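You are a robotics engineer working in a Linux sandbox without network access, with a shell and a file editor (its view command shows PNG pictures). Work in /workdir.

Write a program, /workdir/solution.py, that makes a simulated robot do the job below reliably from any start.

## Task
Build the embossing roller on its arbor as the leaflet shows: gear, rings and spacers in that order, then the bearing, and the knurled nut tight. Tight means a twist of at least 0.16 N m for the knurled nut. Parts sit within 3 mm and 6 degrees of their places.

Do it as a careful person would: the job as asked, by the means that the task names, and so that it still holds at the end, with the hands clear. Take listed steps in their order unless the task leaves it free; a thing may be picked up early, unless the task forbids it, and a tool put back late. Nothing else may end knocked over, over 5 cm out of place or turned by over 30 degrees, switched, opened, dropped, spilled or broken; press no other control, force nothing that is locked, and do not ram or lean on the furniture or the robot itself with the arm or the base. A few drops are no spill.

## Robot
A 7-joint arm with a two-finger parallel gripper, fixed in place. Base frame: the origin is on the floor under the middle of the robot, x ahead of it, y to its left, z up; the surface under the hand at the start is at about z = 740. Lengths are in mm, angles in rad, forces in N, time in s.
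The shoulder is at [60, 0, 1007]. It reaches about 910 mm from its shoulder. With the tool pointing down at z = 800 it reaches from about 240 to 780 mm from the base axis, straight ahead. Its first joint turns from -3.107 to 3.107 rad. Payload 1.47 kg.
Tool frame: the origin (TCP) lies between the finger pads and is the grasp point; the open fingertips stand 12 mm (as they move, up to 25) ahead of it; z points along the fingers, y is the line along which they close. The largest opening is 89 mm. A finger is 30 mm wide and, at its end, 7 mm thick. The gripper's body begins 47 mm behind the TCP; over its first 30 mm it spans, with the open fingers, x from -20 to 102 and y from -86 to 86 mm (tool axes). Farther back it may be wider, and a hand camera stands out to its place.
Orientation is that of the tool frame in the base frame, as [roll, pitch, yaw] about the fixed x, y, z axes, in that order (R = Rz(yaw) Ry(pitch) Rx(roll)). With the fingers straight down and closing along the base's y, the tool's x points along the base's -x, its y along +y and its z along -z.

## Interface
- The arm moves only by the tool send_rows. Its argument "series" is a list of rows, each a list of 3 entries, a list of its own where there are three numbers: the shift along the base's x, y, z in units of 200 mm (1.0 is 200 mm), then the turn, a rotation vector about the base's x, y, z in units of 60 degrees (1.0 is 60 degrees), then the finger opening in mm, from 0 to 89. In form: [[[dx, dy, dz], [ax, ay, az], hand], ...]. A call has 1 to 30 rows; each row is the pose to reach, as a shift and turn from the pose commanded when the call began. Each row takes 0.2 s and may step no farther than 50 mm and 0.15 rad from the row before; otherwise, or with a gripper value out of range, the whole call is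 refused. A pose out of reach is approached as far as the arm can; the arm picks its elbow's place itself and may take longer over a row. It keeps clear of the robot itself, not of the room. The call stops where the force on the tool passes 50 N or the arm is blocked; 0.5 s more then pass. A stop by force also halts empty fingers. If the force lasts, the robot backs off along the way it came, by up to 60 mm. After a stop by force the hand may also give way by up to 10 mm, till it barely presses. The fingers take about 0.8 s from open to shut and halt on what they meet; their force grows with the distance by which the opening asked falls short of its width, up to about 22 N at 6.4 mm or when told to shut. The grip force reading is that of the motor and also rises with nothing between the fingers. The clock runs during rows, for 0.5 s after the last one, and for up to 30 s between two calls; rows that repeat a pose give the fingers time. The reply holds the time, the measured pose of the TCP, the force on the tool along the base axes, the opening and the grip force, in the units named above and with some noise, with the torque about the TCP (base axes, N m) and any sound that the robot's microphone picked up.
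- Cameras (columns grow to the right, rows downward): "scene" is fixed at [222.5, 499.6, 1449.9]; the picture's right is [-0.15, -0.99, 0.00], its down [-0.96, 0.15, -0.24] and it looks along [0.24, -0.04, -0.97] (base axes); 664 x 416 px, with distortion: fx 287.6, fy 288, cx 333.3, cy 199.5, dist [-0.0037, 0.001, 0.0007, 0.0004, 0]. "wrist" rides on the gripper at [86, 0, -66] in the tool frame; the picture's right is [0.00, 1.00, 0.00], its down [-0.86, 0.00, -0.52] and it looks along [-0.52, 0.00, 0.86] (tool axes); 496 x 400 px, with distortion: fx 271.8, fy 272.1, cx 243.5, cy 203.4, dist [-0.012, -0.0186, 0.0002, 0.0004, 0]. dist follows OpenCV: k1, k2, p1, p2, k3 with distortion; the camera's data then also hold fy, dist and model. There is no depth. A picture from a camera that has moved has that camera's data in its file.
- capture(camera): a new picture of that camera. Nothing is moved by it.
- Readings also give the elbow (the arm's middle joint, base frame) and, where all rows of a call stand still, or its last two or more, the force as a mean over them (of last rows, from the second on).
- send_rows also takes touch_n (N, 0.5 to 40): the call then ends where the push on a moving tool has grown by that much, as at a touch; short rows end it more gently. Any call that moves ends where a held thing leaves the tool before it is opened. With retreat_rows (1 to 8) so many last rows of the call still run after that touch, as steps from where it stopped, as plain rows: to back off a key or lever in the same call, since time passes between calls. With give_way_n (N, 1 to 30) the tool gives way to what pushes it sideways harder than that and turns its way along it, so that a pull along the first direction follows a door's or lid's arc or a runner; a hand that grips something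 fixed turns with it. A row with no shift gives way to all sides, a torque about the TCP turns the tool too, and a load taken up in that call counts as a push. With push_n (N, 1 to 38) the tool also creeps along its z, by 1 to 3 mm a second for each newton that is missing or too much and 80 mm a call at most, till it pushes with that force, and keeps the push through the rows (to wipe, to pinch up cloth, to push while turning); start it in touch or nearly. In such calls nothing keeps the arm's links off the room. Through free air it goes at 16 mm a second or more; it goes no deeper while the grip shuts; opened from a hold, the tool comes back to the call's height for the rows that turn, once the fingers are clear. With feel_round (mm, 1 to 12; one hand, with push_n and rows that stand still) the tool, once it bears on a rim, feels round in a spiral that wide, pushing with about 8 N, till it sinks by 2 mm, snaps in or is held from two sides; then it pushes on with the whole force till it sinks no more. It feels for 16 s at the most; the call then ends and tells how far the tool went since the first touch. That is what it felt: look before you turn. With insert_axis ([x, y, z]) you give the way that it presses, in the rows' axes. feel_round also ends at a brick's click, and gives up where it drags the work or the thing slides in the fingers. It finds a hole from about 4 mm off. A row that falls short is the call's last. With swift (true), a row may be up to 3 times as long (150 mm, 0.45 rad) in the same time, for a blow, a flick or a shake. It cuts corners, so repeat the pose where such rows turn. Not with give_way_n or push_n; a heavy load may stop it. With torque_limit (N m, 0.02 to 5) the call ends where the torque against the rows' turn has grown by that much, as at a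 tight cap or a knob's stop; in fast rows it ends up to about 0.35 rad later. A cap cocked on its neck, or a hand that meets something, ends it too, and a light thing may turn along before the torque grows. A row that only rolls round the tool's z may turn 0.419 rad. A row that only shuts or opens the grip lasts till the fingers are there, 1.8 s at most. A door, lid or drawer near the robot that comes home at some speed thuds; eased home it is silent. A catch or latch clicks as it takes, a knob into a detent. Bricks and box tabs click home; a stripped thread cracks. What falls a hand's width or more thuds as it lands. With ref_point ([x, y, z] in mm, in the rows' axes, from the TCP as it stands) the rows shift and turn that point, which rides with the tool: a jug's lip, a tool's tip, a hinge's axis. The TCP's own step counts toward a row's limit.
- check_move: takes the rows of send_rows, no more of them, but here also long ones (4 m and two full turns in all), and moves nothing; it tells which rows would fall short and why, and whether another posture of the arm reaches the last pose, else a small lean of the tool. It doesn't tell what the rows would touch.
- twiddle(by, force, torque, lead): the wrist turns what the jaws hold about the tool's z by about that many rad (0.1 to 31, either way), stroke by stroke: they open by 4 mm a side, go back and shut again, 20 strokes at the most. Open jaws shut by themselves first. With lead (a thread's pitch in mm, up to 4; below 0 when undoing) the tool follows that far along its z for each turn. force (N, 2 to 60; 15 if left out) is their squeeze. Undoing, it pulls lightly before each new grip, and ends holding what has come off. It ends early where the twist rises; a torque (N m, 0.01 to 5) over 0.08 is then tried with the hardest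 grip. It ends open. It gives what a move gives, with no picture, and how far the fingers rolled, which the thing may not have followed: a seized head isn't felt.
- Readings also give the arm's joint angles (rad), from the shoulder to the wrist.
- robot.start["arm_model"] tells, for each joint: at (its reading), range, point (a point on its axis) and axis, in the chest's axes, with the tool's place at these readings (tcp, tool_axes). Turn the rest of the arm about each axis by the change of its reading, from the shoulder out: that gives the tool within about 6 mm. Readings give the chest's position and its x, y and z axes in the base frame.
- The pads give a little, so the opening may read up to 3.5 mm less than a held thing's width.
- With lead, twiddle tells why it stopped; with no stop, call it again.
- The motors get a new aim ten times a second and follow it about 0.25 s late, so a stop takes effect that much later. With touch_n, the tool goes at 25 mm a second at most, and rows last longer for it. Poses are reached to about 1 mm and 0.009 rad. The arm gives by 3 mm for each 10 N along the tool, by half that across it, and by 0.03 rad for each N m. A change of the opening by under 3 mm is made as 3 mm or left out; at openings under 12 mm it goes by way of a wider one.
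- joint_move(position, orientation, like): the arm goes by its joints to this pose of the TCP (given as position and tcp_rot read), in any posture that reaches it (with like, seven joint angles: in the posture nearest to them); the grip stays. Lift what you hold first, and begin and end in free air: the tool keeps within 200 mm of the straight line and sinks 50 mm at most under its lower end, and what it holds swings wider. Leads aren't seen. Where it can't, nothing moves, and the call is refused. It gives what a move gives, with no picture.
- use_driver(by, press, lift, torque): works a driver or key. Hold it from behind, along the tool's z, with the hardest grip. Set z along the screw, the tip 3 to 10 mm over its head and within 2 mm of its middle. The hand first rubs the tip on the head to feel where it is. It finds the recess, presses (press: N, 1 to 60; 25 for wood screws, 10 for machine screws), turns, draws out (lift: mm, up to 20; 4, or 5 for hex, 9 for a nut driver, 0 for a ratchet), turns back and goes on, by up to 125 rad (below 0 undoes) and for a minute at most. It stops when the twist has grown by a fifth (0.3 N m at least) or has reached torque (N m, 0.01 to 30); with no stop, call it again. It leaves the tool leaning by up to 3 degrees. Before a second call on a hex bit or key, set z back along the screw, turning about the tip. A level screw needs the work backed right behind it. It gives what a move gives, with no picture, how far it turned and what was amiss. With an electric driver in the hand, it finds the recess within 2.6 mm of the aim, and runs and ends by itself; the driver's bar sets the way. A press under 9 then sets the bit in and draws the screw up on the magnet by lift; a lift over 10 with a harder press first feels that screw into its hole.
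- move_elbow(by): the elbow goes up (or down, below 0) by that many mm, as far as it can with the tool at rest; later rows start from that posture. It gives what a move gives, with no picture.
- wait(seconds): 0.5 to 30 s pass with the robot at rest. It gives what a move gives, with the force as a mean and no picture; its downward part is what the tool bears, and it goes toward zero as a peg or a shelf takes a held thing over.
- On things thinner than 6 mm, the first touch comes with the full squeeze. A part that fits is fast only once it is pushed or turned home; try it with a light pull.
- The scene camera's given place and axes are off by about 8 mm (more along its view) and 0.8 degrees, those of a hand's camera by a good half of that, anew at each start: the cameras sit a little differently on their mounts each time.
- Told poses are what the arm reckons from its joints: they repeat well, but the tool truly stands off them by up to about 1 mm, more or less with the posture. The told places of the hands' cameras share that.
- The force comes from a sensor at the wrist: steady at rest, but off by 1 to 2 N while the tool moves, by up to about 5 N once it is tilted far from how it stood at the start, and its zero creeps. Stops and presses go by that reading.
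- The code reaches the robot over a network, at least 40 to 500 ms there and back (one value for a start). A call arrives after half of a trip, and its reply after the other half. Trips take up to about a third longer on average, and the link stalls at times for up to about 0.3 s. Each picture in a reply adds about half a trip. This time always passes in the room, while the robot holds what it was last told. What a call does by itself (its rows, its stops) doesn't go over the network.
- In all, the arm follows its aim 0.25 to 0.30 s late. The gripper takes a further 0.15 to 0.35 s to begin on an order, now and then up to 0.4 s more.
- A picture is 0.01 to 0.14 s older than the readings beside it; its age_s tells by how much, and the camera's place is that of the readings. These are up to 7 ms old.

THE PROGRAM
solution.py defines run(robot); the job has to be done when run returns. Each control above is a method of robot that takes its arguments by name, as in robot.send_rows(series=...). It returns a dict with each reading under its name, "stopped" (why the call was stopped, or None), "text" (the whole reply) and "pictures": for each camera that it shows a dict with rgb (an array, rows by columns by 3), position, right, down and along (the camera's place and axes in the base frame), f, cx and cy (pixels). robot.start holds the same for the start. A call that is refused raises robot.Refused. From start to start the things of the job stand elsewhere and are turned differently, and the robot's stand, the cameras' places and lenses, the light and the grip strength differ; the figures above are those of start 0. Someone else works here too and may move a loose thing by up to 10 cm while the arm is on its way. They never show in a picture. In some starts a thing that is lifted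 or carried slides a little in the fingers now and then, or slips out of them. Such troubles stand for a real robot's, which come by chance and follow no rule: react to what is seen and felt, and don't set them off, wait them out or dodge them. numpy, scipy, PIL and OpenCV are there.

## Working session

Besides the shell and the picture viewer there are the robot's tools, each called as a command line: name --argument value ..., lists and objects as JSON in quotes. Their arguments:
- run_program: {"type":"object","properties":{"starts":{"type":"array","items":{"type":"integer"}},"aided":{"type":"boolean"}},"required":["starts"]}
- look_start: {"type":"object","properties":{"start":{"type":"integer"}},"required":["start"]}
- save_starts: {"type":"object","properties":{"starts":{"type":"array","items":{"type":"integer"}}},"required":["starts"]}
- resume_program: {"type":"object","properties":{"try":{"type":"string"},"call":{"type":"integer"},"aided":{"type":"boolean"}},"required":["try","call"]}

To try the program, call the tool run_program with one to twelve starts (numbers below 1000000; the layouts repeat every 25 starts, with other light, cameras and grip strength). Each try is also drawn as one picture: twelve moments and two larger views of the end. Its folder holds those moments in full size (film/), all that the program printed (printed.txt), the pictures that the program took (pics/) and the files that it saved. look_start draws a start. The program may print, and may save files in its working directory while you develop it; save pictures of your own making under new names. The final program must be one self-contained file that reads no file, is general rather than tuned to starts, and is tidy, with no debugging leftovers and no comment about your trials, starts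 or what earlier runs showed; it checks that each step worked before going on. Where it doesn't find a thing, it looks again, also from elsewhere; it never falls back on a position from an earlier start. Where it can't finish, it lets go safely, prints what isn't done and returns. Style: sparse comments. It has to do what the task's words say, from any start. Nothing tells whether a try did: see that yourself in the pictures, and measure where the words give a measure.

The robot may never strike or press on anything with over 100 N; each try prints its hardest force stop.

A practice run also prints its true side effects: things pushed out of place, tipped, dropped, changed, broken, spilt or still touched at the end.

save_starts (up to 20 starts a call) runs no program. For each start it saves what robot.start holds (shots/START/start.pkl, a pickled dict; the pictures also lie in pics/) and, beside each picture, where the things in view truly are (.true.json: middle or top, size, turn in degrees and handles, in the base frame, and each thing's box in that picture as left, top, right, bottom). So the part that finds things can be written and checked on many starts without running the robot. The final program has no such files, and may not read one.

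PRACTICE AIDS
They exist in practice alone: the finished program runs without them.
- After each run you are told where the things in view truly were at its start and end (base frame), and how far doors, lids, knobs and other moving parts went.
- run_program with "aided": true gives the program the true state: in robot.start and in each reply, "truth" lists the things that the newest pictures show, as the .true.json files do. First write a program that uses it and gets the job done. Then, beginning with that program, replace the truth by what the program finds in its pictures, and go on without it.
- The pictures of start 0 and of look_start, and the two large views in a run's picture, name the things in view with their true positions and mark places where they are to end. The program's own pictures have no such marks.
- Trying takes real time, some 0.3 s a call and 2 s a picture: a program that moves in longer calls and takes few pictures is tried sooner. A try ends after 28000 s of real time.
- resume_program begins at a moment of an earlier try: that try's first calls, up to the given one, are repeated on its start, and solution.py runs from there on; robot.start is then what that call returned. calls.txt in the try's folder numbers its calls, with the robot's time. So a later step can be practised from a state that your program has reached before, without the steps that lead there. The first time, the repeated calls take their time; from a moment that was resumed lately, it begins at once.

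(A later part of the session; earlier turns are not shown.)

```bash
cd /workdir && wc -l src/p*.py && cat src/p1_head.py src/p2_view.py src/p3_fit.py
```

```text
   72 src/p1_head.py
  126 src/p2_view.py
   88 src/p3_fit.py
  144 src/p4_parts.py
   26 src/p5_hand.py
  134 src/p6_arm.py
  182 src/p7_room.py
  415 src/p8_job.py
 1187 total
"""Builds the embossing roller: finds the parts, threads them on the arbor and tightens the nut."""
from collections import namedtuple
from contextlib import suppress

import cv2
import numpy as np
from scipy import ndimage
from scipy.optimize import least_squares
from scipy.spatial.transform import Rotation

# Lengths in mm, angles in rad. "face" is the radius of the flat top, "bore" the half width of its hole.
Kind = namedtuple("Kind", "name radius height face bore hexagonal")
GEAR = Kind("drive gear", 29.0, 12.0, 24.9, 10.3, True)
BRASS = Kind("brass dot ring", 28.0, 14.0, 26.25, 10.45, True)
STEEL = Kind("steel quilting ring", 28.0, 14.0, 26.25, 10.45, True)
BLUE = Kind("blued wave ring", 28.0, 14.0, 26.7, 10.35, True)
BLACK = Kind("black spacer", 22.0, 9.0, 21.35, 10.35, True)
RED = Kind("red spacer", 22.0, 9.0, 21.5, 10.35, True)
BEARING = Kind("ball bearing", 16.0, 10.0, 12.8, 9.25, False)
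NUT = Kind("knurled nut", 18.0, 14.0, 17.0, 6.0, False)
LEAFLET_ORDER = (GEAR, BRASS, BLACK, STEEL, RED, BLUE, RED, STEEL, BLACK, BRASS, BEARING, NUT)
LOOKALIKES = ({GEAR, STEEL, BRASS}, {BLACK, BEARING, NUT})
# "sharpness" is the scale, in pixels per mm, of the view that told the kind.
Part = namedtuple("Part", "kind place sharpness")

# The arbor, in heights over the bench. Two flats of its hexagon face along the plate's length.
BENCH = 740.0
PLATE = np.array([55.0, 45.0])
PLATE_TOP, SEAT, HEX_TOP, TIP = BENCH + 10, BENCH + 40, BENCH + 157, BENCH + 186
# The leaflet stands like a tent: its ridge and its rear foot lie so far behind its front foot.
LEAFLET_HALF_WIDTH, LEAFLET_RIDGE, LEAFLET_DEPTH = 210.0, (135.0, 265.0), 193.0
MAP_STEP = 6.0
THREAD_START, PITCH, NUT_TORQUE = TIP - 8, 1.5, 0.25

SHOULDER = np.array([60.0, 0.0, 1007.0])
UPPER_ARM, FOREARM, WRIST_SWING, CAMERA_SLANT = 297.7, 351.2, 2.7, 0.543
# Heights of the TCP: with the palm just over the arbor, with the fingers over it, and with them over the leaflet.
PALM_CLEAR, CRUISE, LOOKOUT = TIP - 42, TIP + 40, BENCH + 320
TIP_GAP, SHIFT_LIFT, WIDE_OPEN = 2.0, 32.0, 89.0
TILTS = (0.2, -0.2, 0.35, -0.35, 0.5, -0.5, 0.65, 0.8, 0.95)
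# Places to look down on, along and across the bench: from the arbor, and from where a part fell.
SURVEY = [(-300, 0), (0, 0), (300, 0)] + [(along, across) for along in (-160, 160, 480, -480) for across in (-170, 170)]
ROUND_ABOUT = [(0, 0), (-130, -100), (130, -100), (130, 100), (-130, 100)]

GREY = np.array([-0.2, -0.16, 0.0])
UP = np.array([0.0, 0.0, 1.0])


def wrap(angle, period=2 * np.pi):
    return (angle + period / 2) % period - period / 2


def heading(angle):
    return np.stack([np.cos(angle), np.sin(angle), np.zeros_like(angle, float)], -1)


def at(xy, z):
    return np.array([xy[0], xy[1], z], float)


def apart(a, b):
    return float(np.hypot(a[0] - b[0], a[1] - b[1]))


def unit(vector):
    return vector / (np.linalg.norm(vector) + 1e-9)


def turn(vector):
    return Rotation.from_rotvec(vector).as_matrix()


class View:
    """A picture with its camera. Colours are (log G/R, log G/B, log G), counted from the bench's green."""

    def __init__(self, picture, mount=None):
        self.lens = [picture[key] for key in ("f", "fy", "cx", "cy", "dist")]
        self.told = (np.array(picture["position"], float),
                     np.array([picture[key] for key in ("right", "down", "along")], float).T)
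        self.remount(np.zeros(6) if mount is None else mount)
        self.smooth = cv2.GaussianBlur(picture["rgb"].astype(np.float32), (0, 0), 0.7)
        log = np.log(self.smooth + 8)
        colour = np.dstack([log[..., 1] - log[..., 0], log[..., 1] - log[..., 2], log[..., 1]])
        green = (colour[..., 0] > 0.1) & (colour[..., 1] > 0.03) & (colour[..., 0] + colour[..., 1] > 0.22)
        self.open = np.zeros(log.shape[:2], np.uint8)
        self.open[2:-2, 2:-2] = 1
        self.colour = colour - (np.median(colour[green], 0) if green.sum() > 500 else np.float32([0.2, 0.14, 4.7]))

    def remount(self, mount):
        """Corrects the camera's told place by a shift and a turn in its own axes."""
        place, axes = self.told
        self.place, self.axes = place + axes @ mount[:3], axes @ turn(mount[3:])

    def project(self, points):
        fx, fy, cx, cy, (k1, k2, p1, p2, k3) = self.lens
        q = (points - self.place) @ self.axes
        depth = np.maximum(q[..., 2], 1e-3)
        x, y = q[..., 0] / depth, q[..., 1] / depth
        r2 = x * x + y * y
        gain = 1 + r2 * (k1 + r2 * (k2 + r2 * k3))
        u = fx * (x * gain + 2 * p1 * x * y + p2 * (r2 + 2 * x * x)) + cx
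        v = fy * (y * gain + p1 * (r2 + 2 * y * y) + 2 * p2 * x * y) + cy
        return np.where((r2 < 2.6)[..., None], np.stack([u, v], -1), -1e3)

    def scale(self, point):
        """Pixels per mm at a point."""
        return self.lens[0] / max((point - self.place) @ self.axes[:, 2], 20)

    def blank(self, image, points):
        pixels = self.project(points)
        pixels = pixels[pixels[:, 0] > -1e3].round().astype(np.int32)
        if len(pixels) > 2:
            cv2.fillConvexPoly(image, cv2.convexHull(pixels), (0, 0, 0))

    def hide(self, points):
        """Leaves out what lies behind the convex body with these points."""
        self.blank(self.open, points)

    def shows(self, pixels):
        return sample(self.open, pixels) > 0

    def colours(self, points):
        """The colours at points of the room, and whether the picture covers them."""
        pixels = self.project(points)
        return sample(self.colour, pixels), self.shows(pixels)


def sample(image, pixels):
    grid = pixels.reshape(-1, pixels.shape[-2], 2).astype(np.float32)
    values = cv2.remap(image, grid, None, cv2.INTER_LINEAR, borderMode=cv2.BORDER_REPLICATE)
    return values.reshape(pixels.shape[:-1] + image.shape[2:])


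def unlike_bench(colour):
    """0 on the green bench, 1 on anything else."""
    return np.clip((np.hypot(colour[..., 0], colour[..., 1] * 1.2) - 0.08) / 0.08, 0, 1)


def level_grid(centre, reach, step, z):
    x, y = np.meshgrid(np.arange(-reach, reach + step / 2, step), np.arange(-reach, reach + step / 2, step))
    return np.dstack([x + centre[0], y + centre[1], np.full(x.shape, z, float)])


def box_mean(image, size):
    return cv2.blur(image.astype(np.float32), (size, size), borderType=cv2.BORDER_CONSTANT)


def spot_plate(view):
    """The likeliest place of the arbor's plate, a grey patch amid green, and its score."""
    grid = level_grid((200, 0), 900, 4.0, PLATE_TOP - 3)
    colour, seen = view.colours(grid)
    grey = seen & (np.abs(colour[..., 0] + 0.22) < 0.13) & (np.abs(colour[..., 1] + 0.15) < 0.13)
    grey &= np.abs(colour[..., 2]) < 0.65
    green = seen & (unlike_bench(colour) < 0.5)
    around = (box_mean(green, 61) * 61 ** 2 - box_mean(green, 27) * 27 ** 2) / (61 ** 2 - 27 ** 2)
    score = box_mean(grey, 19) ** 2 * around
    best = np.unravel_index(score.argmax(), score.shape)
    return grid[best][:2], float(score[best])


def match_shape(image, grid, kernel_at, angles):
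    """The x, y and turn at which a kernel, given as a function of its own coordinates, fits best, and the score."""
    best = (None, -np.inf)
    for angle in angles:
        kernel = kernel_at(turn(angle * UP)).astype(np.float32)
        _, score, _, (column, row) = cv2.minMaxLoc(cv2.matchTemplate(image.astype(np.float32), kernel, cv2.TM_CCORR))
        if score > best[1]:
            best = (np.array([*grid[row + len(kernel) // 2, column + len(kernel) // 2, :2], angle]), score)
    return best


def share(region):
    return region / region.sum()


def match_plate(view, near):
    def kernel_at(axes):
        out = (np.abs(patch @ axes[:, :2]) - PLATE).max(-1)
        return share((out < 0) & (out > -12)) - share((out > 0) & (out < 12))

    patch, grid = level_grid((0, 0), 90, 2.0, 0), level_grid(near, 130, 2.0, PLATE_TOP - 2)
    colour, seen = view.colours(grid)
    return match_shape(unlike_bench(colour) * seen, grid, kernel_at, np.radians(np.arange(0, 180, 2)))


def match_leaflet(bare, seen, grid):
    """The middle of the leaflet's foot and its turn: a patch never seen bare, with bare bench before and beside it."""
    def kernel_at(axes):
        along, depth = np.abs(patch @ axes[:, 0]) - LEAFLET_HALF_WIDTH, patch @ axes[:, 1]
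        under = (along < 0) & (depth > 0) & (depth < 100) & ((along > -30) | (depth < 30))
        before = (along < 0) & (depth < 0) & (depth > -30)
        beside = (along > 0) & (along < 30) & (depth > 0) & (depth < 60)
        return share(before) + share(beside) - share(under)

    patch = level_grid((0, 0), 45 * MAP_STEP, MAP_STEP, 0)
    return match_shape(2.0 * bare - seen, grid, kernel_at, np.radians(np.arange(0, 360, 2)))


def ring(radius, z, count=24):
    """Points of a level circle round the z axis, and their outward directions."""
    out = heading(np.arange(count) * 2 * np.pi / count)
    return radius * out + z * UP, out


def polygon(half_widths, half_lengths, z, count):
    """Points on the sides of a level polygon whose first side faces x, and their outward directions."""
    out = heading(np.arange(len(half_widths)) * 2 * np.pi / len(half_widths))
    along = np.cross(UP, out) * np.array(half_lengths)[:, None]
    points = (out * np.array(half_widths)[:, None])[:, None] + along[:, None] * np.linspace(-1, 1, count)[:, None]
    return points.reshape(-1, 3) + z * UP, np.repeat(out, count, 0)


def arbor_outlines(eye):
    """Edges of the plate and of the top as seen from eye: points, tangents, outward ways, in the arbor's axes."""
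    sight = -eye * [1, 1, 0] / np.hypot(*eye[:2])
    side = np.cross(UP, sight)

    def level(points, out, keep):
        return np.stack([points[keep], np.cross(UP, out[keep]), out[keep]])

    points, out = polygon(PLATE[[0, 1, 0, 1]] - 0.4, PLATE[[1, 0, 1, 0]] - 6, PLATE_TOP, 12)
    unhidden = (np.abs(points @ side) > 22) | (points @ sight < 0)
    plate = level(points, out, unhidden & (((points - eye) * out).sum(1) > 5))
    points, out = polygon([9.4] * 6, [4.0] * 6, HEX_TOP - 0.5, 5)
    shoulder = level(points, out, (np.abs(points @ side) > 7.5) | (points @ sight < 0))
    points, out = ring(4.3, TIP, 32)
    tip = level(points, out, out @ sight > 0.3)
    pin = np.array([[4.9 * way + z * UP, UP, way] for way in (side, -side) for z in np.linspace(TIP - 14, TIP - 4, 6)])
    return plate, np.concatenate([shoulder, tip, pin.transpose(1, 0, 2)], 1)


def drawn(view, points, tangents, outward):
    """An outline's pixels and its outward normals in the picture."""
    pixels = view.project(points)
    normals = (view.project(points + 0.2 * tangents) - pixels)[:, ::-1] * [1, -1]
    normals /= np.linalg.norm(normals, axis=1, keepdims=True) + 1e-9
    return pixels, normals * np.sign((normals * (view.project(points + 0.2 * outward) - pixels)).sum(1))[:, None]


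def shift_to_edges(image, pixels, normals, span):
    """Shifts an outline as a whole to where the image falls off most across it."""
    moved = pixels + level_grid((0, 0), span, 1.0, 0)[..., :2].reshape(-1, 1, 2)
    fall = np.tanh((sample(image, moved - 1.5 * normals) - sample(image, moved + 1.5 * normals)) / 25)
    best = fall.mean(1).argmax()
    return moved[best], np.clip(fall[best], 0, 1)


def snap_to_edges(image, pixels, normals, span):
    """Moves each point of an outline to the steepest fall of the image within span pixels."""
    steps = np.arange(-span - 1, span + 1.01, 0.125)
    profile = sample(image, pixels[:, None] + normals[:, None] * steps[:, None])
    fall = -8 * ndimage.gaussian_filter1d(profile, 4, axis=1, order=1, mode="nearest")[:, 8:-8]
    best = fall.argmax(1)
    strength = fall.max(1) * (best > 0) * (best < fall.shape[1] - 1)
    return pixels + normals * steps[8:-8][best][:, None], np.clip(strength / 15, 0, 1)


def fit_arbor(views, guess):
    """Fits the arbor's x, y and turn together with the wrist camera's mounting error to views from all round."""
    def misses(x):
        errors = []
        for view, points, marks, normals, weights in found:
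            view.remount(x[3:9])
            pixels = view.project(points @ turn(x[2] * UP).T + at(x, 0))
            errors.append((((pixels - marks) * normals).sum(1) + x[9]) * weights)
        return np.concatenate(errors + [(x - prior) / spread])

    x = prior = np.concatenate([guess, np.zeros(7)])
    spread = np.array([20, 20, 0.3, 3, 3, 4, 0.008, 0.008, 0.008, 0.3]) * 3
    for search, span in ((shift_to_edges, 32), (shift_to_edges, 8), (snap_to_edges, 3), (snap_to_edges, 2),
                         (snap_to_edges, 2)):
        found, spin = [], turn(x[2] * UP)
        for view in views:
            view.remount(x[3:9])
            greyness = view.smooth @ np.float32([1, -1, 1])
            for points, tangents, outward in arbor_outlines((view.place - at(x, 0)) @ spin):
                pixels, normals = drawn(view, points @ spin.T + at(x, 0), tangents @ spin.T, outward @ spin.T)
                marks, weights = search(greyness, pixels, normals, span)
                found.append((view, points, marks, normals, weights * view.shows(marks)))
        x = least_squares(misses, x, x_scale=spread, loss="cauchy", f_scale=min(span / 5, 2)).x
    weights = np.concatenate([entry[4] for entry in found])
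    agreeing = (np.abs(misses(x)[:len(weights)]) < 0.8) & (weights > 0.3)
    on_top = np.concatenate([entry[1][:, 2] > SEAT for entry in found])
    return x[:3], x[3:9], min(agreeing[on_top].mean(), agreeing[~on_top].mean())
```

```bash
cd /workdir && cat src/p4_parts.py src/p5_hand.py
```

```text
def face_outline(kind):
    """The edges of a part's flat top: points, tangents, and the ways that lead off the face."""
    rim, rim_out = ring(kind.face, 0, 48)
    hole, hole_out = ring(kind.bore, 0, 36)
    if kind.hexagonal:
        hole, hole_out = polygon([kind.bore] * 6, [0.42 * kind.bore] * 6, 0, 6)
    out = np.vstack([rim_out, -hole_out])
    return np.stack([np.vstack([rim, hole]), np.cross(UP, out), out])


def bore_turn(view, centre):
    """The way that one flat of a hexagonal bore faces, from the directions of the edges round it."""
    grid = level_grid(centre, 16, 0.25, centre[2])
    patch = cv2.GaussianBlur(np.sqrt(sample(view.smooth, view.project(grid)) + 4), (0, 0), 1.5)
    slope = np.gradient(patch, axis=1) + 1j * np.gradient(patch, axis=0)
    edge = np.sqrt((slope ** 2).sum(-1))
    spoke = (grid - centre) @ [1, 1j, 0]
    weight = np.abs(edge) ** 1.5 * (np.abs(np.abs(spoke) - 10.8) < 2.2)
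    weight *= np.abs(np.cos(np.angle(edge) - np.angle(spoke))) > 0.8
    return np.angle((weight * np.exp(6j * np.angle(edge))).sum()) / 6


def fit_face(view, kind, guess, reach, free_height=False):
    """Fits a part's level top within reach of guess: its middle, the turn of its bore, and a score up to 1."""
    pixels = view.project(ring((kind.face + kind.bore) / 2, 0, 48)[0] + guess)
    tones = sample(view.smooth, pixels)[view.shows(pixels)]
    if len(tones) < 12:
        return guess, 0.0, 0.0
    tone = np.median(tones[np.argsort(tones[:, 2] / (tones[:, 0] + 8))[:6]] if kind is BEARING else tones, 0)
    likeness = np.linalg.norm(view.smooth - tone, axis=-1) * np.float32(-150 / (np.linalg.norm(tone) + 30))
    centre, angle, free = np.array(guess, float), 0.0, np.array([1, 1, free_height])
    for search, span in ((shift_to_edges, int(reach * view.scale(guess)) + 1), (shift_to_edges, 2),
                         (snap_to_edges, 2), (snap_to_edges, 1.5)):
        outline = face_outline(kind) @ turn(angle * UP).T
        points, tangents, outward = outline[:, view.shows(view.project(outline[0] + centre))]
        if len(points) < 12:
            return guess, 0.0, 0.0
        pixels, normals = drawn(view, points + centre, tangents, outward)
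        marks, strengths = search(likeness, pixels, normals, span)
        # An edge that faces the camera shows its chamfer, and so is less sure.
        sure = np.where(outward @ (centre - view.place) > -0.3 * apart(centre, view.place), 1.0, 0.4)

        def misses(shift):
            errors = ((view.project(points + centre + shift * free) - marks) * normals).sum(1)
            return np.append(errors * strengths * sure, (centre + shift - guess) / [20, 20, 5])

        centre += least_squares(misses, np.zeros(3), loss="cauchy", f_scale=span / 3).x * free
        if kind.hexagonal:
            angle = bore_turn(view, centre)
    agreeing = strengths * sure * (np.linalg.norm(marks - pixels, axis=1) < 1.3)
    on_rim = (points * outward).sum(1) > 0
    rim = agreeing[on_rim].sum() / (sure[on_rim].sum() + 1)
    return centre, angle, np.sqrt(rim * (agreeing[~on_rim].sum() + 2 * rim) / (sure[~on_rim].sum() + 2))


def toothed(view, centre):
    """How strongly the gear's 30 teeth show round a face."""
    return np.abs(np.fft.rfft(view.colours(ring(26.8, 0, 256)[0] + centre)[0][:, 2])[30]) / 128


def match_silhouette(view, near, kind):
    """Where near a place a part of this size best explains what covers the bench, and the score."""
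    top = at(near, BENCH + kind.height)
    grid, patch = level_grid(top, kind.radius + 22, 1.0, top[2]), level_grid((0, 0), kind.radius + 14, 1.0, 0)
    foot = at(view.place - top, 0) * kind.height / (view.place[2] - BENCH)
    from_top, from_foot = (np.linalg.norm(patch - middle, axis=-1) - kind.radius for middle in (0, foot))
    outside = np.minimum(from_top, from_foot)
    kernel = share((from_top < -1.5) & (from_top > -5.5)) - share((outside > 0.5) & (outside < 4.5))
    colour, seen = view.colours(grid)
    return match_shape(unlike_bench(colour) * seen, grid, lambda _: kernel, [0])


def kind_by_colour(view, middle, size):
    """Tells apart the kinds that have about the size of the given one."""
    grid = level_grid(middle, size.radius - 3, 1.0, BENCH + size.height)
    out = np.linalg.norm(grid[..., :2] - middle[:2], axis=-1) / (size.radius - 3)
    colour = view.colours(grid)[0] - GREY
    green, yellow, light = np.median(colour[(out > 0.55) & (out < 0.9)], 0)
    if size is NUT:
        return BEARING if light - 2 * green + yellow > 0.2 else NUT
    if green < -0.45 and yellow < 0.6:
        return RED
    if green - yellow > 0.35:
        return BLUE
    if np.percentile(colour[out < 1][:, 1], 96) > 0.5:
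        return BRASS
    return size


def identify(view, near):
    """The part that lies on the bench at about this place, or None."""
    fits = [(*match_silhouette(view, near, size), size) for size in (NUT, BLACK, STEEL)]
    middle, contrast, size = max(fits, key=lambda fit: fit[1])
    kind = kind_by_colour(view, middle, size)
    sight = view.place - at(middle, BENCH + kind.height)
    sharpness = view.scale(view.place - sight) * sight[2] / np.linalg.norm(sight)
    if kind in (STEEL, BRASS):
        centre = fit_face(view, GEAR, at(middle, BENCH + GEAR.height), 10)[0]
        kind = GEAR if toothed(view, centre) > 0.04 * sharpness else kind
    centre, _, score = fit_face(view, kind, at(middle, BENCH + kind.height), 6 if kind is BEARING else 10)
    # From afar the bearing's narrow seal blurs, and close by the gear's teeth break up its rim.
    needed = 0.1 if kind is BEARING and sharpness < 1 else 0.25 if kind is GEAR else 0.4
    face, hole = (ring(radius, 0)[0] + centre for radius in (0.75 * kind.radius, 2.0))
    covered = unlike_bench(view.colours(face)[0]).mean() > 0.7
    holed = np.median(sample(view.smooth, view.project(hole)).max(-1)) < \
        0.85 * np.median(sample(view.smooth, view.project(face)).max(-1))
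    whole = view.shows(view.project(ring(kind.radius, 0)[0] + centre)).mean() > 0.8
    if contrast > 0.45 and score > needed and sharpness > 0.45 and covered and holed and whole:
        return Part(kind, centre[:2], sharpness)
    return None


def find_parts(view):
    """All loose parts that a view shows well enough."""
    grid = level_grid(view.place + view.axes[:, 2] * (view.place[2] - BENCH), 460, 2.0, BENCH + 9)
    colour, seen = view.colours(grid)
    seen &= np.linalg.norm(grid - view.place, axis=-1) < 1.7 * (view.place[2] - BENCH) + 30
    solid, seen = (unlike_bench(colour) * seen).astype(np.float32), seen.astype(np.float32)
    out = np.linalg.norm(level_grid((0, 0), 36, 2.0, 0), axis=-1)
    score = np.zeros_like(solid)
    for radius in (17, 22, 28):
        inside, outside = share((out > 0.45 * radius) & (out < radius)), share((out > radius + 2) & (out < radius + 8))
        around = cv2.filter2D(solid, -1, outside) / (cv2.filter2D(seen, -1, outside) + 1e-3)
        score = np.maximum(score, (cv2.filter2D(solid, -1, inside) - around) * (cv2.filter2D(seen, -1, inside) > 0.9))
    peaks = (score > 0.45) & (score == ndimage.maximum_filter(score, 19))
    parts = []
    for near in grid[peaks][np.argsort(-score[peaks])]:
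        if all(apart(near, other.place) > other.kind.radius + 10 for other in parts):
            parts += filter(None, [identify(view, near)])
    return parts


def seen_seated(view, kind, arbor, seat):
    """Whether a part's top shows on the arbor at the height that it has on its seat."""
    top = seat + kind.height
    for radius, end in ((12.5, HEX_TOP), (6.5, TIP)):
        if top < end + 2:
            view.hide(np.vstack([ring(radius, top)[0], ring(radius, end)[0]]) + at(arbor, 0))
    if kind is GEAR:
        return max(toothed(view, middle) for middle in level_grid(arbor, 2, 1.0, top).reshape(-1, 3)) > 0.04
    centre, _, score = fit_face(view, kind, at(arbor, top), 2)
    return score > 0.36 and apart(centre, arbor) < 2.5


def fingertips(opening):
    """How far the fingertips stand ahead of the TCP."""
    return np.sqrt(55.0 ** 2 - (opening / 2 - 9.0) ** 2) - 29.5


def box(low, high):
    """Points all over a box's surface."""
    ticks = [np.linspace(a, b, int(abs(b - a) / 16) + 2) for a, b in zip(low, high)]
    points = np.stack(np.meshgrid(*ticks), -1).reshape(-1, 3)
    return points[((points == low) | (points == high)).any(1)]


def finger_bodies(opening):
    tips, half = fingertips(opening), opening / 2
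    return [body for side in (-1, 1) for body in (
        box((-15, side * half, tips - 50), (15, side * (half + 10), tips)),
        box((-20, side * half, -95), (20, side * (half + 42), tips - 45)))]


def hand_points(opening):
    """The fingers, the gripper's body, its plug, the camera and the wrist, in the tool's axes."""
    return np.vstack(finger_bodies(opening) + [
        box((-38, -54, -160), (38, 54, -47)), box((-60, -20, -135), (-28, 20, -68)),
        box((30, -20, -135), (114, 20, -47)), box((-42, -42, -290), (42, 42, -160))])
```

```bash
cd /workdir && cat src/p6_arm.py src/p7_room.py
```

```text
Posture = namedtuple("Posture", "joints wrist forearm hinge")


def azimuth(point):
    return np.arctan2(point[1] - SHOULDER[1], point[0] - SHOULDER[0])


def on_bearing(point, distance, z):
    """The place at that distance from the shoulder's axis, in the direction of point."""
    return at(SHOULDER + distance * heading(azimuth(point)), z)


def tool_axes(yaw, tilt=0.0):
    """The camera's side faces yaw; the fingers lean that way by tilt, which raises the camera."""
    return turn(yaw * UP) @ turn([0, -tilt, 0]) @ np.diag([1.0, -1.0, -1.0])


def yaw_and_tilt(axes):
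    return np.arctan2(axes[0, 1], -axes[1, 1]), np.arcsin(axes[2, 0])


def plain_posture(place, yaw, tilt, rounds=5):
    """The arm with its elbow up, or None if the pose is out of easy reach."""
    fingers, out = tool_axes(yaw, tilt)[:, 2], heading(azimuth(place))
    swing, upward = wrap(azimuth(place) - yaw), unit(out - fingers * (out @ fingers))
    aside, longest = upward, UPPER_ARM + FOREARM - 10
    if not 130 < np.linalg.norm(place - 247 * fingers - 76 * aside - SHOULDER) < longest or abs(swing) > WRIST_SWING:
        return None
    # The wrist stands off the tool's axis towards the forearm, whose own direction depends on the wrist.
    for _ in range(rounds if tilt else 1):
        wrist, hinge = place - 247 * fingers - 76 * aside, np.cross(fingers, aside)
        span, out = np.clip(np.linalg.norm(wrist - SHOULDER), 130, longest), heading(azimuth(wrist))
        lean = np.arccos(unit(wrist - SHOULDER)[2])
        upper = lean - np.arccos((UPPER_ARM ** 2 + span ** 2 - FOREARM ** 2) / (2 * UPPER_ARM * span))
        bend = lean + np.arccos((FOREARM ** 2 + span ** 2 - UPPER_ARM ** 2) / (2 * FOREARM * span)) + 0.223
        forearm = np.sin(bend) * out + np.cos(bend) * UP
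        across = forearm - fingers * (forearm @ fingers)
        aside = unit(aside + across / np.copysign(np.linalg.norm(across) + 0.02, across @ upward))
    joints = [azimuth(wrist), upper - 0.177, 0, bend - upper + 0.177, 0, np.pi - bend - tilt * np.cos(swing), swing]
    return Posture(joints, wrist, forearm, hinge)


def straight_path(start, end, step=40.0):
    """Poses (place, yaw, tilt) from start to end. The yaw changes the way round that the last joint allows."""
    bearings = azimuth(start[0]), azimuth(end[0])
    swing = wrap(bearings[1] - bearings[0]) + wrap(end[1] - bearings[1]) - wrap(start[1] - bearings[0])
    shift, lean = end[0] - start[0], end[2] - start[2]
    count = int(max(np.linalg.norm(shift) / step, np.hypot(swing, lean) / 0.13)) + 1
    return [(start[0] + shift * k, start[1] + swing * k, start[2] + lean * k) for k in np.arange(1, count + 1) / count]


class Setback(Exception):
    """A step did not work out, but may be tried again."""


class Missing(Setback):
    """A search of the whole bench showed no part that could be gripped."""


class Arm:
    """Moves to absolute poses, each time starting from the pose that was last measured."""

    def __init__(self, robot):
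        self.robot = robot
        self.opening = 89.0
        self.held_width, self.lost_at = None, None
        self.read(robot.start)

    def read(self, reply):
        self.reply = reply
        self.place = np.array(reply["position"], float)
        self.axes = Rotation.from_euler("xyz", reply["tcp_rot"]).as_matrix()
        self.yaw, self.tilt = yaw_and_tilt(self.axes)
        self.width = reply["width"]
        self.leant = "leant on" in reply["text"]
        return not reply["stopped"] and not self.leant

    @property
    def pose(self):
        return self.place, self.yaw, self.tilt

    def send(self, shifts, turns, **options):
        """Runs rows from the present pose; False if the robot stopped on the way."""
        rows = [[(shift / 200).tolist(), (vector / (np.pi / 3)).tolist(), float(self.opening)]
                for shift, vector in zip(np.array(shifts, float), np.array(turns, float))]
        arrived = self.read(self.robot.send_rows(series=rows, **options))
        if self.held_width and not arrived:
            self.read(self.robot.wait(seconds=0.5))
        if self.held_width and self.width < self.held_width - 6:
            self.held_width, self.lost_at = None, self.place
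            raise Setback("it slipped out of the fingers")
        return arrived

    def follow(self, poses, **options):
        for first in range(0, len(poses), 30):
            leg = poses[first:first + 30]
            turns = [Rotation.from_matrix(tool_axes(yaw, tilt) @ self.axes.T).as_rotvec() for _, yaw, tilt in leg]
            if not self.send([place - self.place for place, _, _ in leg], turns, **options):
                return False
        return True

    def move(self, place, yaw, tilt=0.0, step=40.0, **options):
        return self.follow(straight_path(self.pose, (place, yaw, tilt), step), **options)

    def shift(self, by, step=30.0, **options):
        count = min(int(np.linalg.norm(by) / step) + 1, 30)
        return self.send(np.outer(np.arange(1, count + 1) / count, by), np.zeros((count, 3)), **options)

    def stay(self, rows=1, **options):
        return self.send(np.zeros((rows, 3)), np.zeros((rows, 3)), **options)

    def grip(self, opening=0.0):
        self.opening = opening
        self.stay()
        self.held_width = self.width

    def open(self, opening):
        self.opening, self.held_width = opening, None
        self.stay()

    def swing_to(self, place, yaw, tilt):
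        """Goes by the joints, which also undoes any twist that the arm has picked up."""
        angles = Rotation.from_matrix(tool_axes(yaw, tilt)).as_euler("xyz")
        like = [float(angle) for angle in plain_posture(place, yaw, tilt).joints]
        try:
            self.read(self.robot.joint_move(position=place.tolist(), orientation=angles.tolist(), like=like))
        except self.robot.Refused:
            self.move(place, yaw, tilt)

    def twisted(self):
        joints = self.reply["joint angles"]
        return abs(joints[2]) > 0.5 or abs(joints[4]) > 0.7


# Poses are (place, yaw, tilt): where the part is gripped, where it is looked at closely, and above it all.
Grasp = namedtuple("Grasp", "grip near hover room")


def grip_pose(kind, place, yaw, tilt, floor=BENCH):
    """The pose in which the shut pads end just over the floor and, if they lean, still cover most of the rim."""
    slack = min(15.0, 2 / (np.tan(abs(tilt)) + 1e-6))
    pad_end = np.array([-np.sign(tilt) * (15 - slack), 0, fingertips(2 * kind.radius)])
    return at(place, floor + TIP_GAP + slack * np.sin(abs(tilt))) - tool_axes(yaw, tilt) @ pad_end, yaw, tilt


def open_width(kind):
    return 2 * kind.radius + 13


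def by_distance(parts, place):
    return sorted(parts, key=lambda part: apart(part.place, place))


class Room:
    """What is known of the bench: the arbor with its stack, the leaflet, the loose parts and the bare places."""

    def __init__(self, arbor):
        self.arbor, self.stack = arbor, SEAT
        self.leaflet = None
        self.parts = []
        self.tried = []
        self.grid = level_grid(arbor, 900, MAP_STEP, BENCH)
        self.seen, self.bare = np.zeros((2, *self.grid.shape[:2]), bool)

    def places(self, origin, offsets):
        return [at(origin, 0) + turn(self.arbor[2] * UP) @ at(offset, 0) for offset in offsets]

    def coverage(self, view):
        """The cells of the map that a view shows, and those that it shows to be bare."""
        colour, seen = view.colours(self.grid)
        seen &= np.linalg.norm(self.grid - view.place, axis=-1) < 900
        return seen, seen & (unlike_bench(colour) < 0.3)

    def take_in(self, view):
        for radius, top in ((13, TIP), (31, min(self.stack, HEX_TOP))):
            view.hide(np.vstack([ring(radius, z)[0] for z in np.linspace(BENCH, top, 4)]) + at(self.arbor, 0))
        # The plate counts as bench, so that a part that touches it still stands out.
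        plate = box((*-PLATE, BENCH), (*PLATE, PLATE_TOP)) @ turn(self.arbor[2] * UP).T + at(self.arbor, 0)
        view.blank(view.colour, plate)
        seen, bare = self.coverage(view)
        self.seen, self.bare = self.seen | seen, self.bare | bare

        def gone(part):
            colour, seen = view.colours(ring(0.7 * part.kind.radius, 0)[0] + at(part.place, BENCH + part.kind.height))
            return (seen & (unlike_bench(colour) < 0.3)).mean() > 0.55 and view.scale(at(part.place, BENCH)) > 0.5

        self.parts = [part for part in self.parts if not gone(part)]
        for part in find_parts(view):
            known = self.part_at(part.place, 28)
            if not known or part.sharpness > 0.85 * known.sharpness or apart(part.place, known.place) > 14:
                self.forget(known)
                self.parts.append(part)

    def find_leaflet(self):
        leaflet, score = match_leaflet(self.bare, self.seen, self.grid)
        if score > 1.5:
            self.leaflet = leaflet
        return score > 1.5

    def strays(self, views, kind):
        """Patches that cover the bench in all these views, though no known thing lies there."""
        seen, bare = np.any([self.coverage(view) for view in views], 0)
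        free = self.gap(self.grid.reshape(-1, 3) + UP).reshape(seen.shape) > 4
        labels, count = ndimage.label(ndimage.binary_opening(seen & ~bare & free, np.ones((2, 2))))
        patches = [labels == label for label in range(1, count + 1)]
        return [Part(kind, self.grid[patch].mean(0)[:2], 0) for patch in patches
                if 200 < patch.sum() * MAP_STEP ** 2 < 6000
                and (bare | ~free)[ndimage.binary_dilation(patch, iterations=3) & ~patch].mean() > 0.8]

    def part_at(self, place, reach):
        return next((part for part in by_distance(self.parts, place) if apart(part.place, place) < reach), None)

    def forget(self, part):
        self.parts = [other for other in self.parts if other is not part]

    def floor(self, part):
        """The height of what a part lies on."""
        return BENCH + max([other.kind.height + 1 for other in self.parts
                            if other is not part and apart(other.place, part.place) < other.kind.radius], default=0)

    def tries(self, part):
        return sum(apart(pose[0], part.place) < 20 for pose in self.tried)

    def gap(self, points, ignored=None):
        """About how far each point is from the nearest thing on the bench."""
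        height = points[:, 2]
        columns = [(self.arbor, 11, TIP), (self.arbor, 30, self.stack)]
        columns += [(part.place, part.kind.radius, BENCH + part.kind.height)
                    for part in self.parts if part is not ignored]
        gaps = [np.maximum(np.hypot(*(points[:, :2] - place[:2]).T) - radius, height - top)
                for place, radius, top in columns]
        over_plate = np.abs((points - at(self.arbor, 0)) @ turn(self.arbor[2] * UP)[:, :2]) - PLATE
        gaps.append(np.maximum(over_plate.max(1), height - PLATE_TOP - 6))
        if self.leaflet is not None:
            along, depth, up = ((points - at(self.leaflet, BENCH)) @ turn(self.leaflet[2] * UP)).T
            (run, rise), rear = LEAFLET_RIDGE, LEAFLET_DEPTH - LEAFLET_RIDGE[0]
            gaps.append(np.max([np.abs(along) - LEAFLET_HALF_WIDTH, (up * run - depth * rise) / np.hypot(run, rise),
                                (up * rear + (depth - LEAFLET_DEPTH) * rise) / np.hypot(rear, rise), up - rise], 0) - 8)
        return np.min(gaps, 0)

    def clearance(self, poses, opening, ignored=None):
        """The least room that hand and forearm have in these poses; far below zero if one is out of reach."""
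        # With a nearly straight wrist the arm may take any posture between these two.
        postures = [plain_posture(*pose, rounds) for pose in poses for rounds in ((1, 5) if pose[2] else (1,))]
        if not all(postures):
            return -np.inf
        hand = np.vstack([hand_points(opening) @ tool_axes(yaw, tilt).T + place for place, yaw, tilt in poses])
        forearm = np.array([posture.wrist - back * posture.forearm + side * posture.hinge for posture in postures
                            for back in range(0, 201, 40) for side in (-45, 0, 45)])
        from_column = np.hypot(*(hand - SHOULDER)[:, :2].T).min() - 95
        return min(self.gap(hand, ignored).min(), self.gap(forearm, ignored).min() - 50, from_column)

    def grasp(self, part, yaw, tilt):
        grip = grip_pose(part.kind, part.place, yaw, tilt, self.floor(part))
        near = (grip[0] + 38 * UP, yaw, tilt)
        above = at(grip[0], CRUISE) - heading(yaw) * np.tan(tilt / 2) * (CRUISE - near[0][2])
        for pull in (0, 25, 50, 75, 100):
            hover = (above - pull * heading(azimuth(above)), yaw, tilt)
            if plain_posture(hover[0] + 20 * heading(azimuth(above)), yaw, tilt):
                break
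        poses = [grip, near] + straight_path(near, hover, 60)
        return Grasp(grip, near, hover, self.clearance(poses, open_width(part.kind), part))

    def best_grasp(self, part, tilts):
        """The grasp with the best mix of room round the hand and an easy pose, unlike those tried there before."""
        far = apart(part.place, SHOULDER) > 700
        options = sorted((2 * abs(swing) + 6 * abs(tilt) + 8 * abs(tilt * np.sin(swing)), swing, tilt)
                         for tilt in tilts for swing in np.arange(-26, 27) / 10
                         if not tilt or (abs(swing) < 0.75 and tilt > 0) or (tilt < 0.4 and not far))
        best, best_worth = None, -np.inf
        for cost, swing, tilt in options:
            if 20 - cost < best_worth:
                break
            grasp = self.grasp(part, azimuth(part.place) + swing, tilt)
            cost += 4 * sum(abs(wrap(yaw - grasp.grip[1])) + abs(lean - tilt) < 0.25
                            for place, yaw, lean in self.tried if apart(place, grasp.grip[0]) < 15)
            worth = min(grasp.room, 20, 3 * grasp.room - 16) - cost
            if worth > best_worth and grasp.room > 2:
                best, best_worth = grasp, worth
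        return best

    def plan(self, part):
        """An upright grasp if there is room for one, else a leaning one, or None."""
        upright = self.best_grasp(part, [0])
        if upright and upright.room > 6:
            return upright
        return max(filter(None, [upright, self.best_grasp(part, TILTS)]), key=lambda grasp: grasp.room, default=None)

    def choice(self, parts):
        """The first of these parts that can be gripped, with its grasp, or None."""
        return next((plan for plan in ((part, self.plan(part)) for part in parts) if plan[1]), None)

    def room_on_low_way(self, part, *ends):
        way = straight_path(*((place + SHIFT_LIFT * UP, yaw, tilt) for place, yaw, tilt in ends), 20)
        return self.clearance(way, open_width(part.kind), part)

    def landing(self, part, pose):
        """Where to set down a part that was taken up in this pose, so that upright fingers can take it again."""
        bare = ndimage.binary_closing(self.bare, iterations=1)
        spots = self.grid[ndimage.distance_transform_edt(bare) * MAP_STEP > part.kind.radius + 25][::5]
        spots = spots[(np.abs(np.hypot(*(spots - SHOULDER)[:, :2].T) - 490) < 180)
                      & (np.hypot(*(spots[:, :2] - self.arbor[:2]).T) > 135)
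                      & (np.hypot(*(spots[:, :2] - part.place).T) > part.kind.radius + 55)
                      & (self.gap(spots) > part.kind.radius + 25)]
        best, best_room = None, 2.0
        for spot in sorted(spots, key=lambda spot: apart(spot, part.place))[:200]:
            moved = Part(part.kind, spot[:2], 0)
            end = self.grasp(moved, pose[1] + azimuth(spot) - azimuth(part.place), pose[2])
            room = min(end.room, max(self.room_on_low_way(part, pose, end.grip), 3))
            if room > best_room and self.grasp(moved, azimuth(spot), 0).room > 12:
                best, best_room = end, room
            if best_room > 10:
                break
        return best
```

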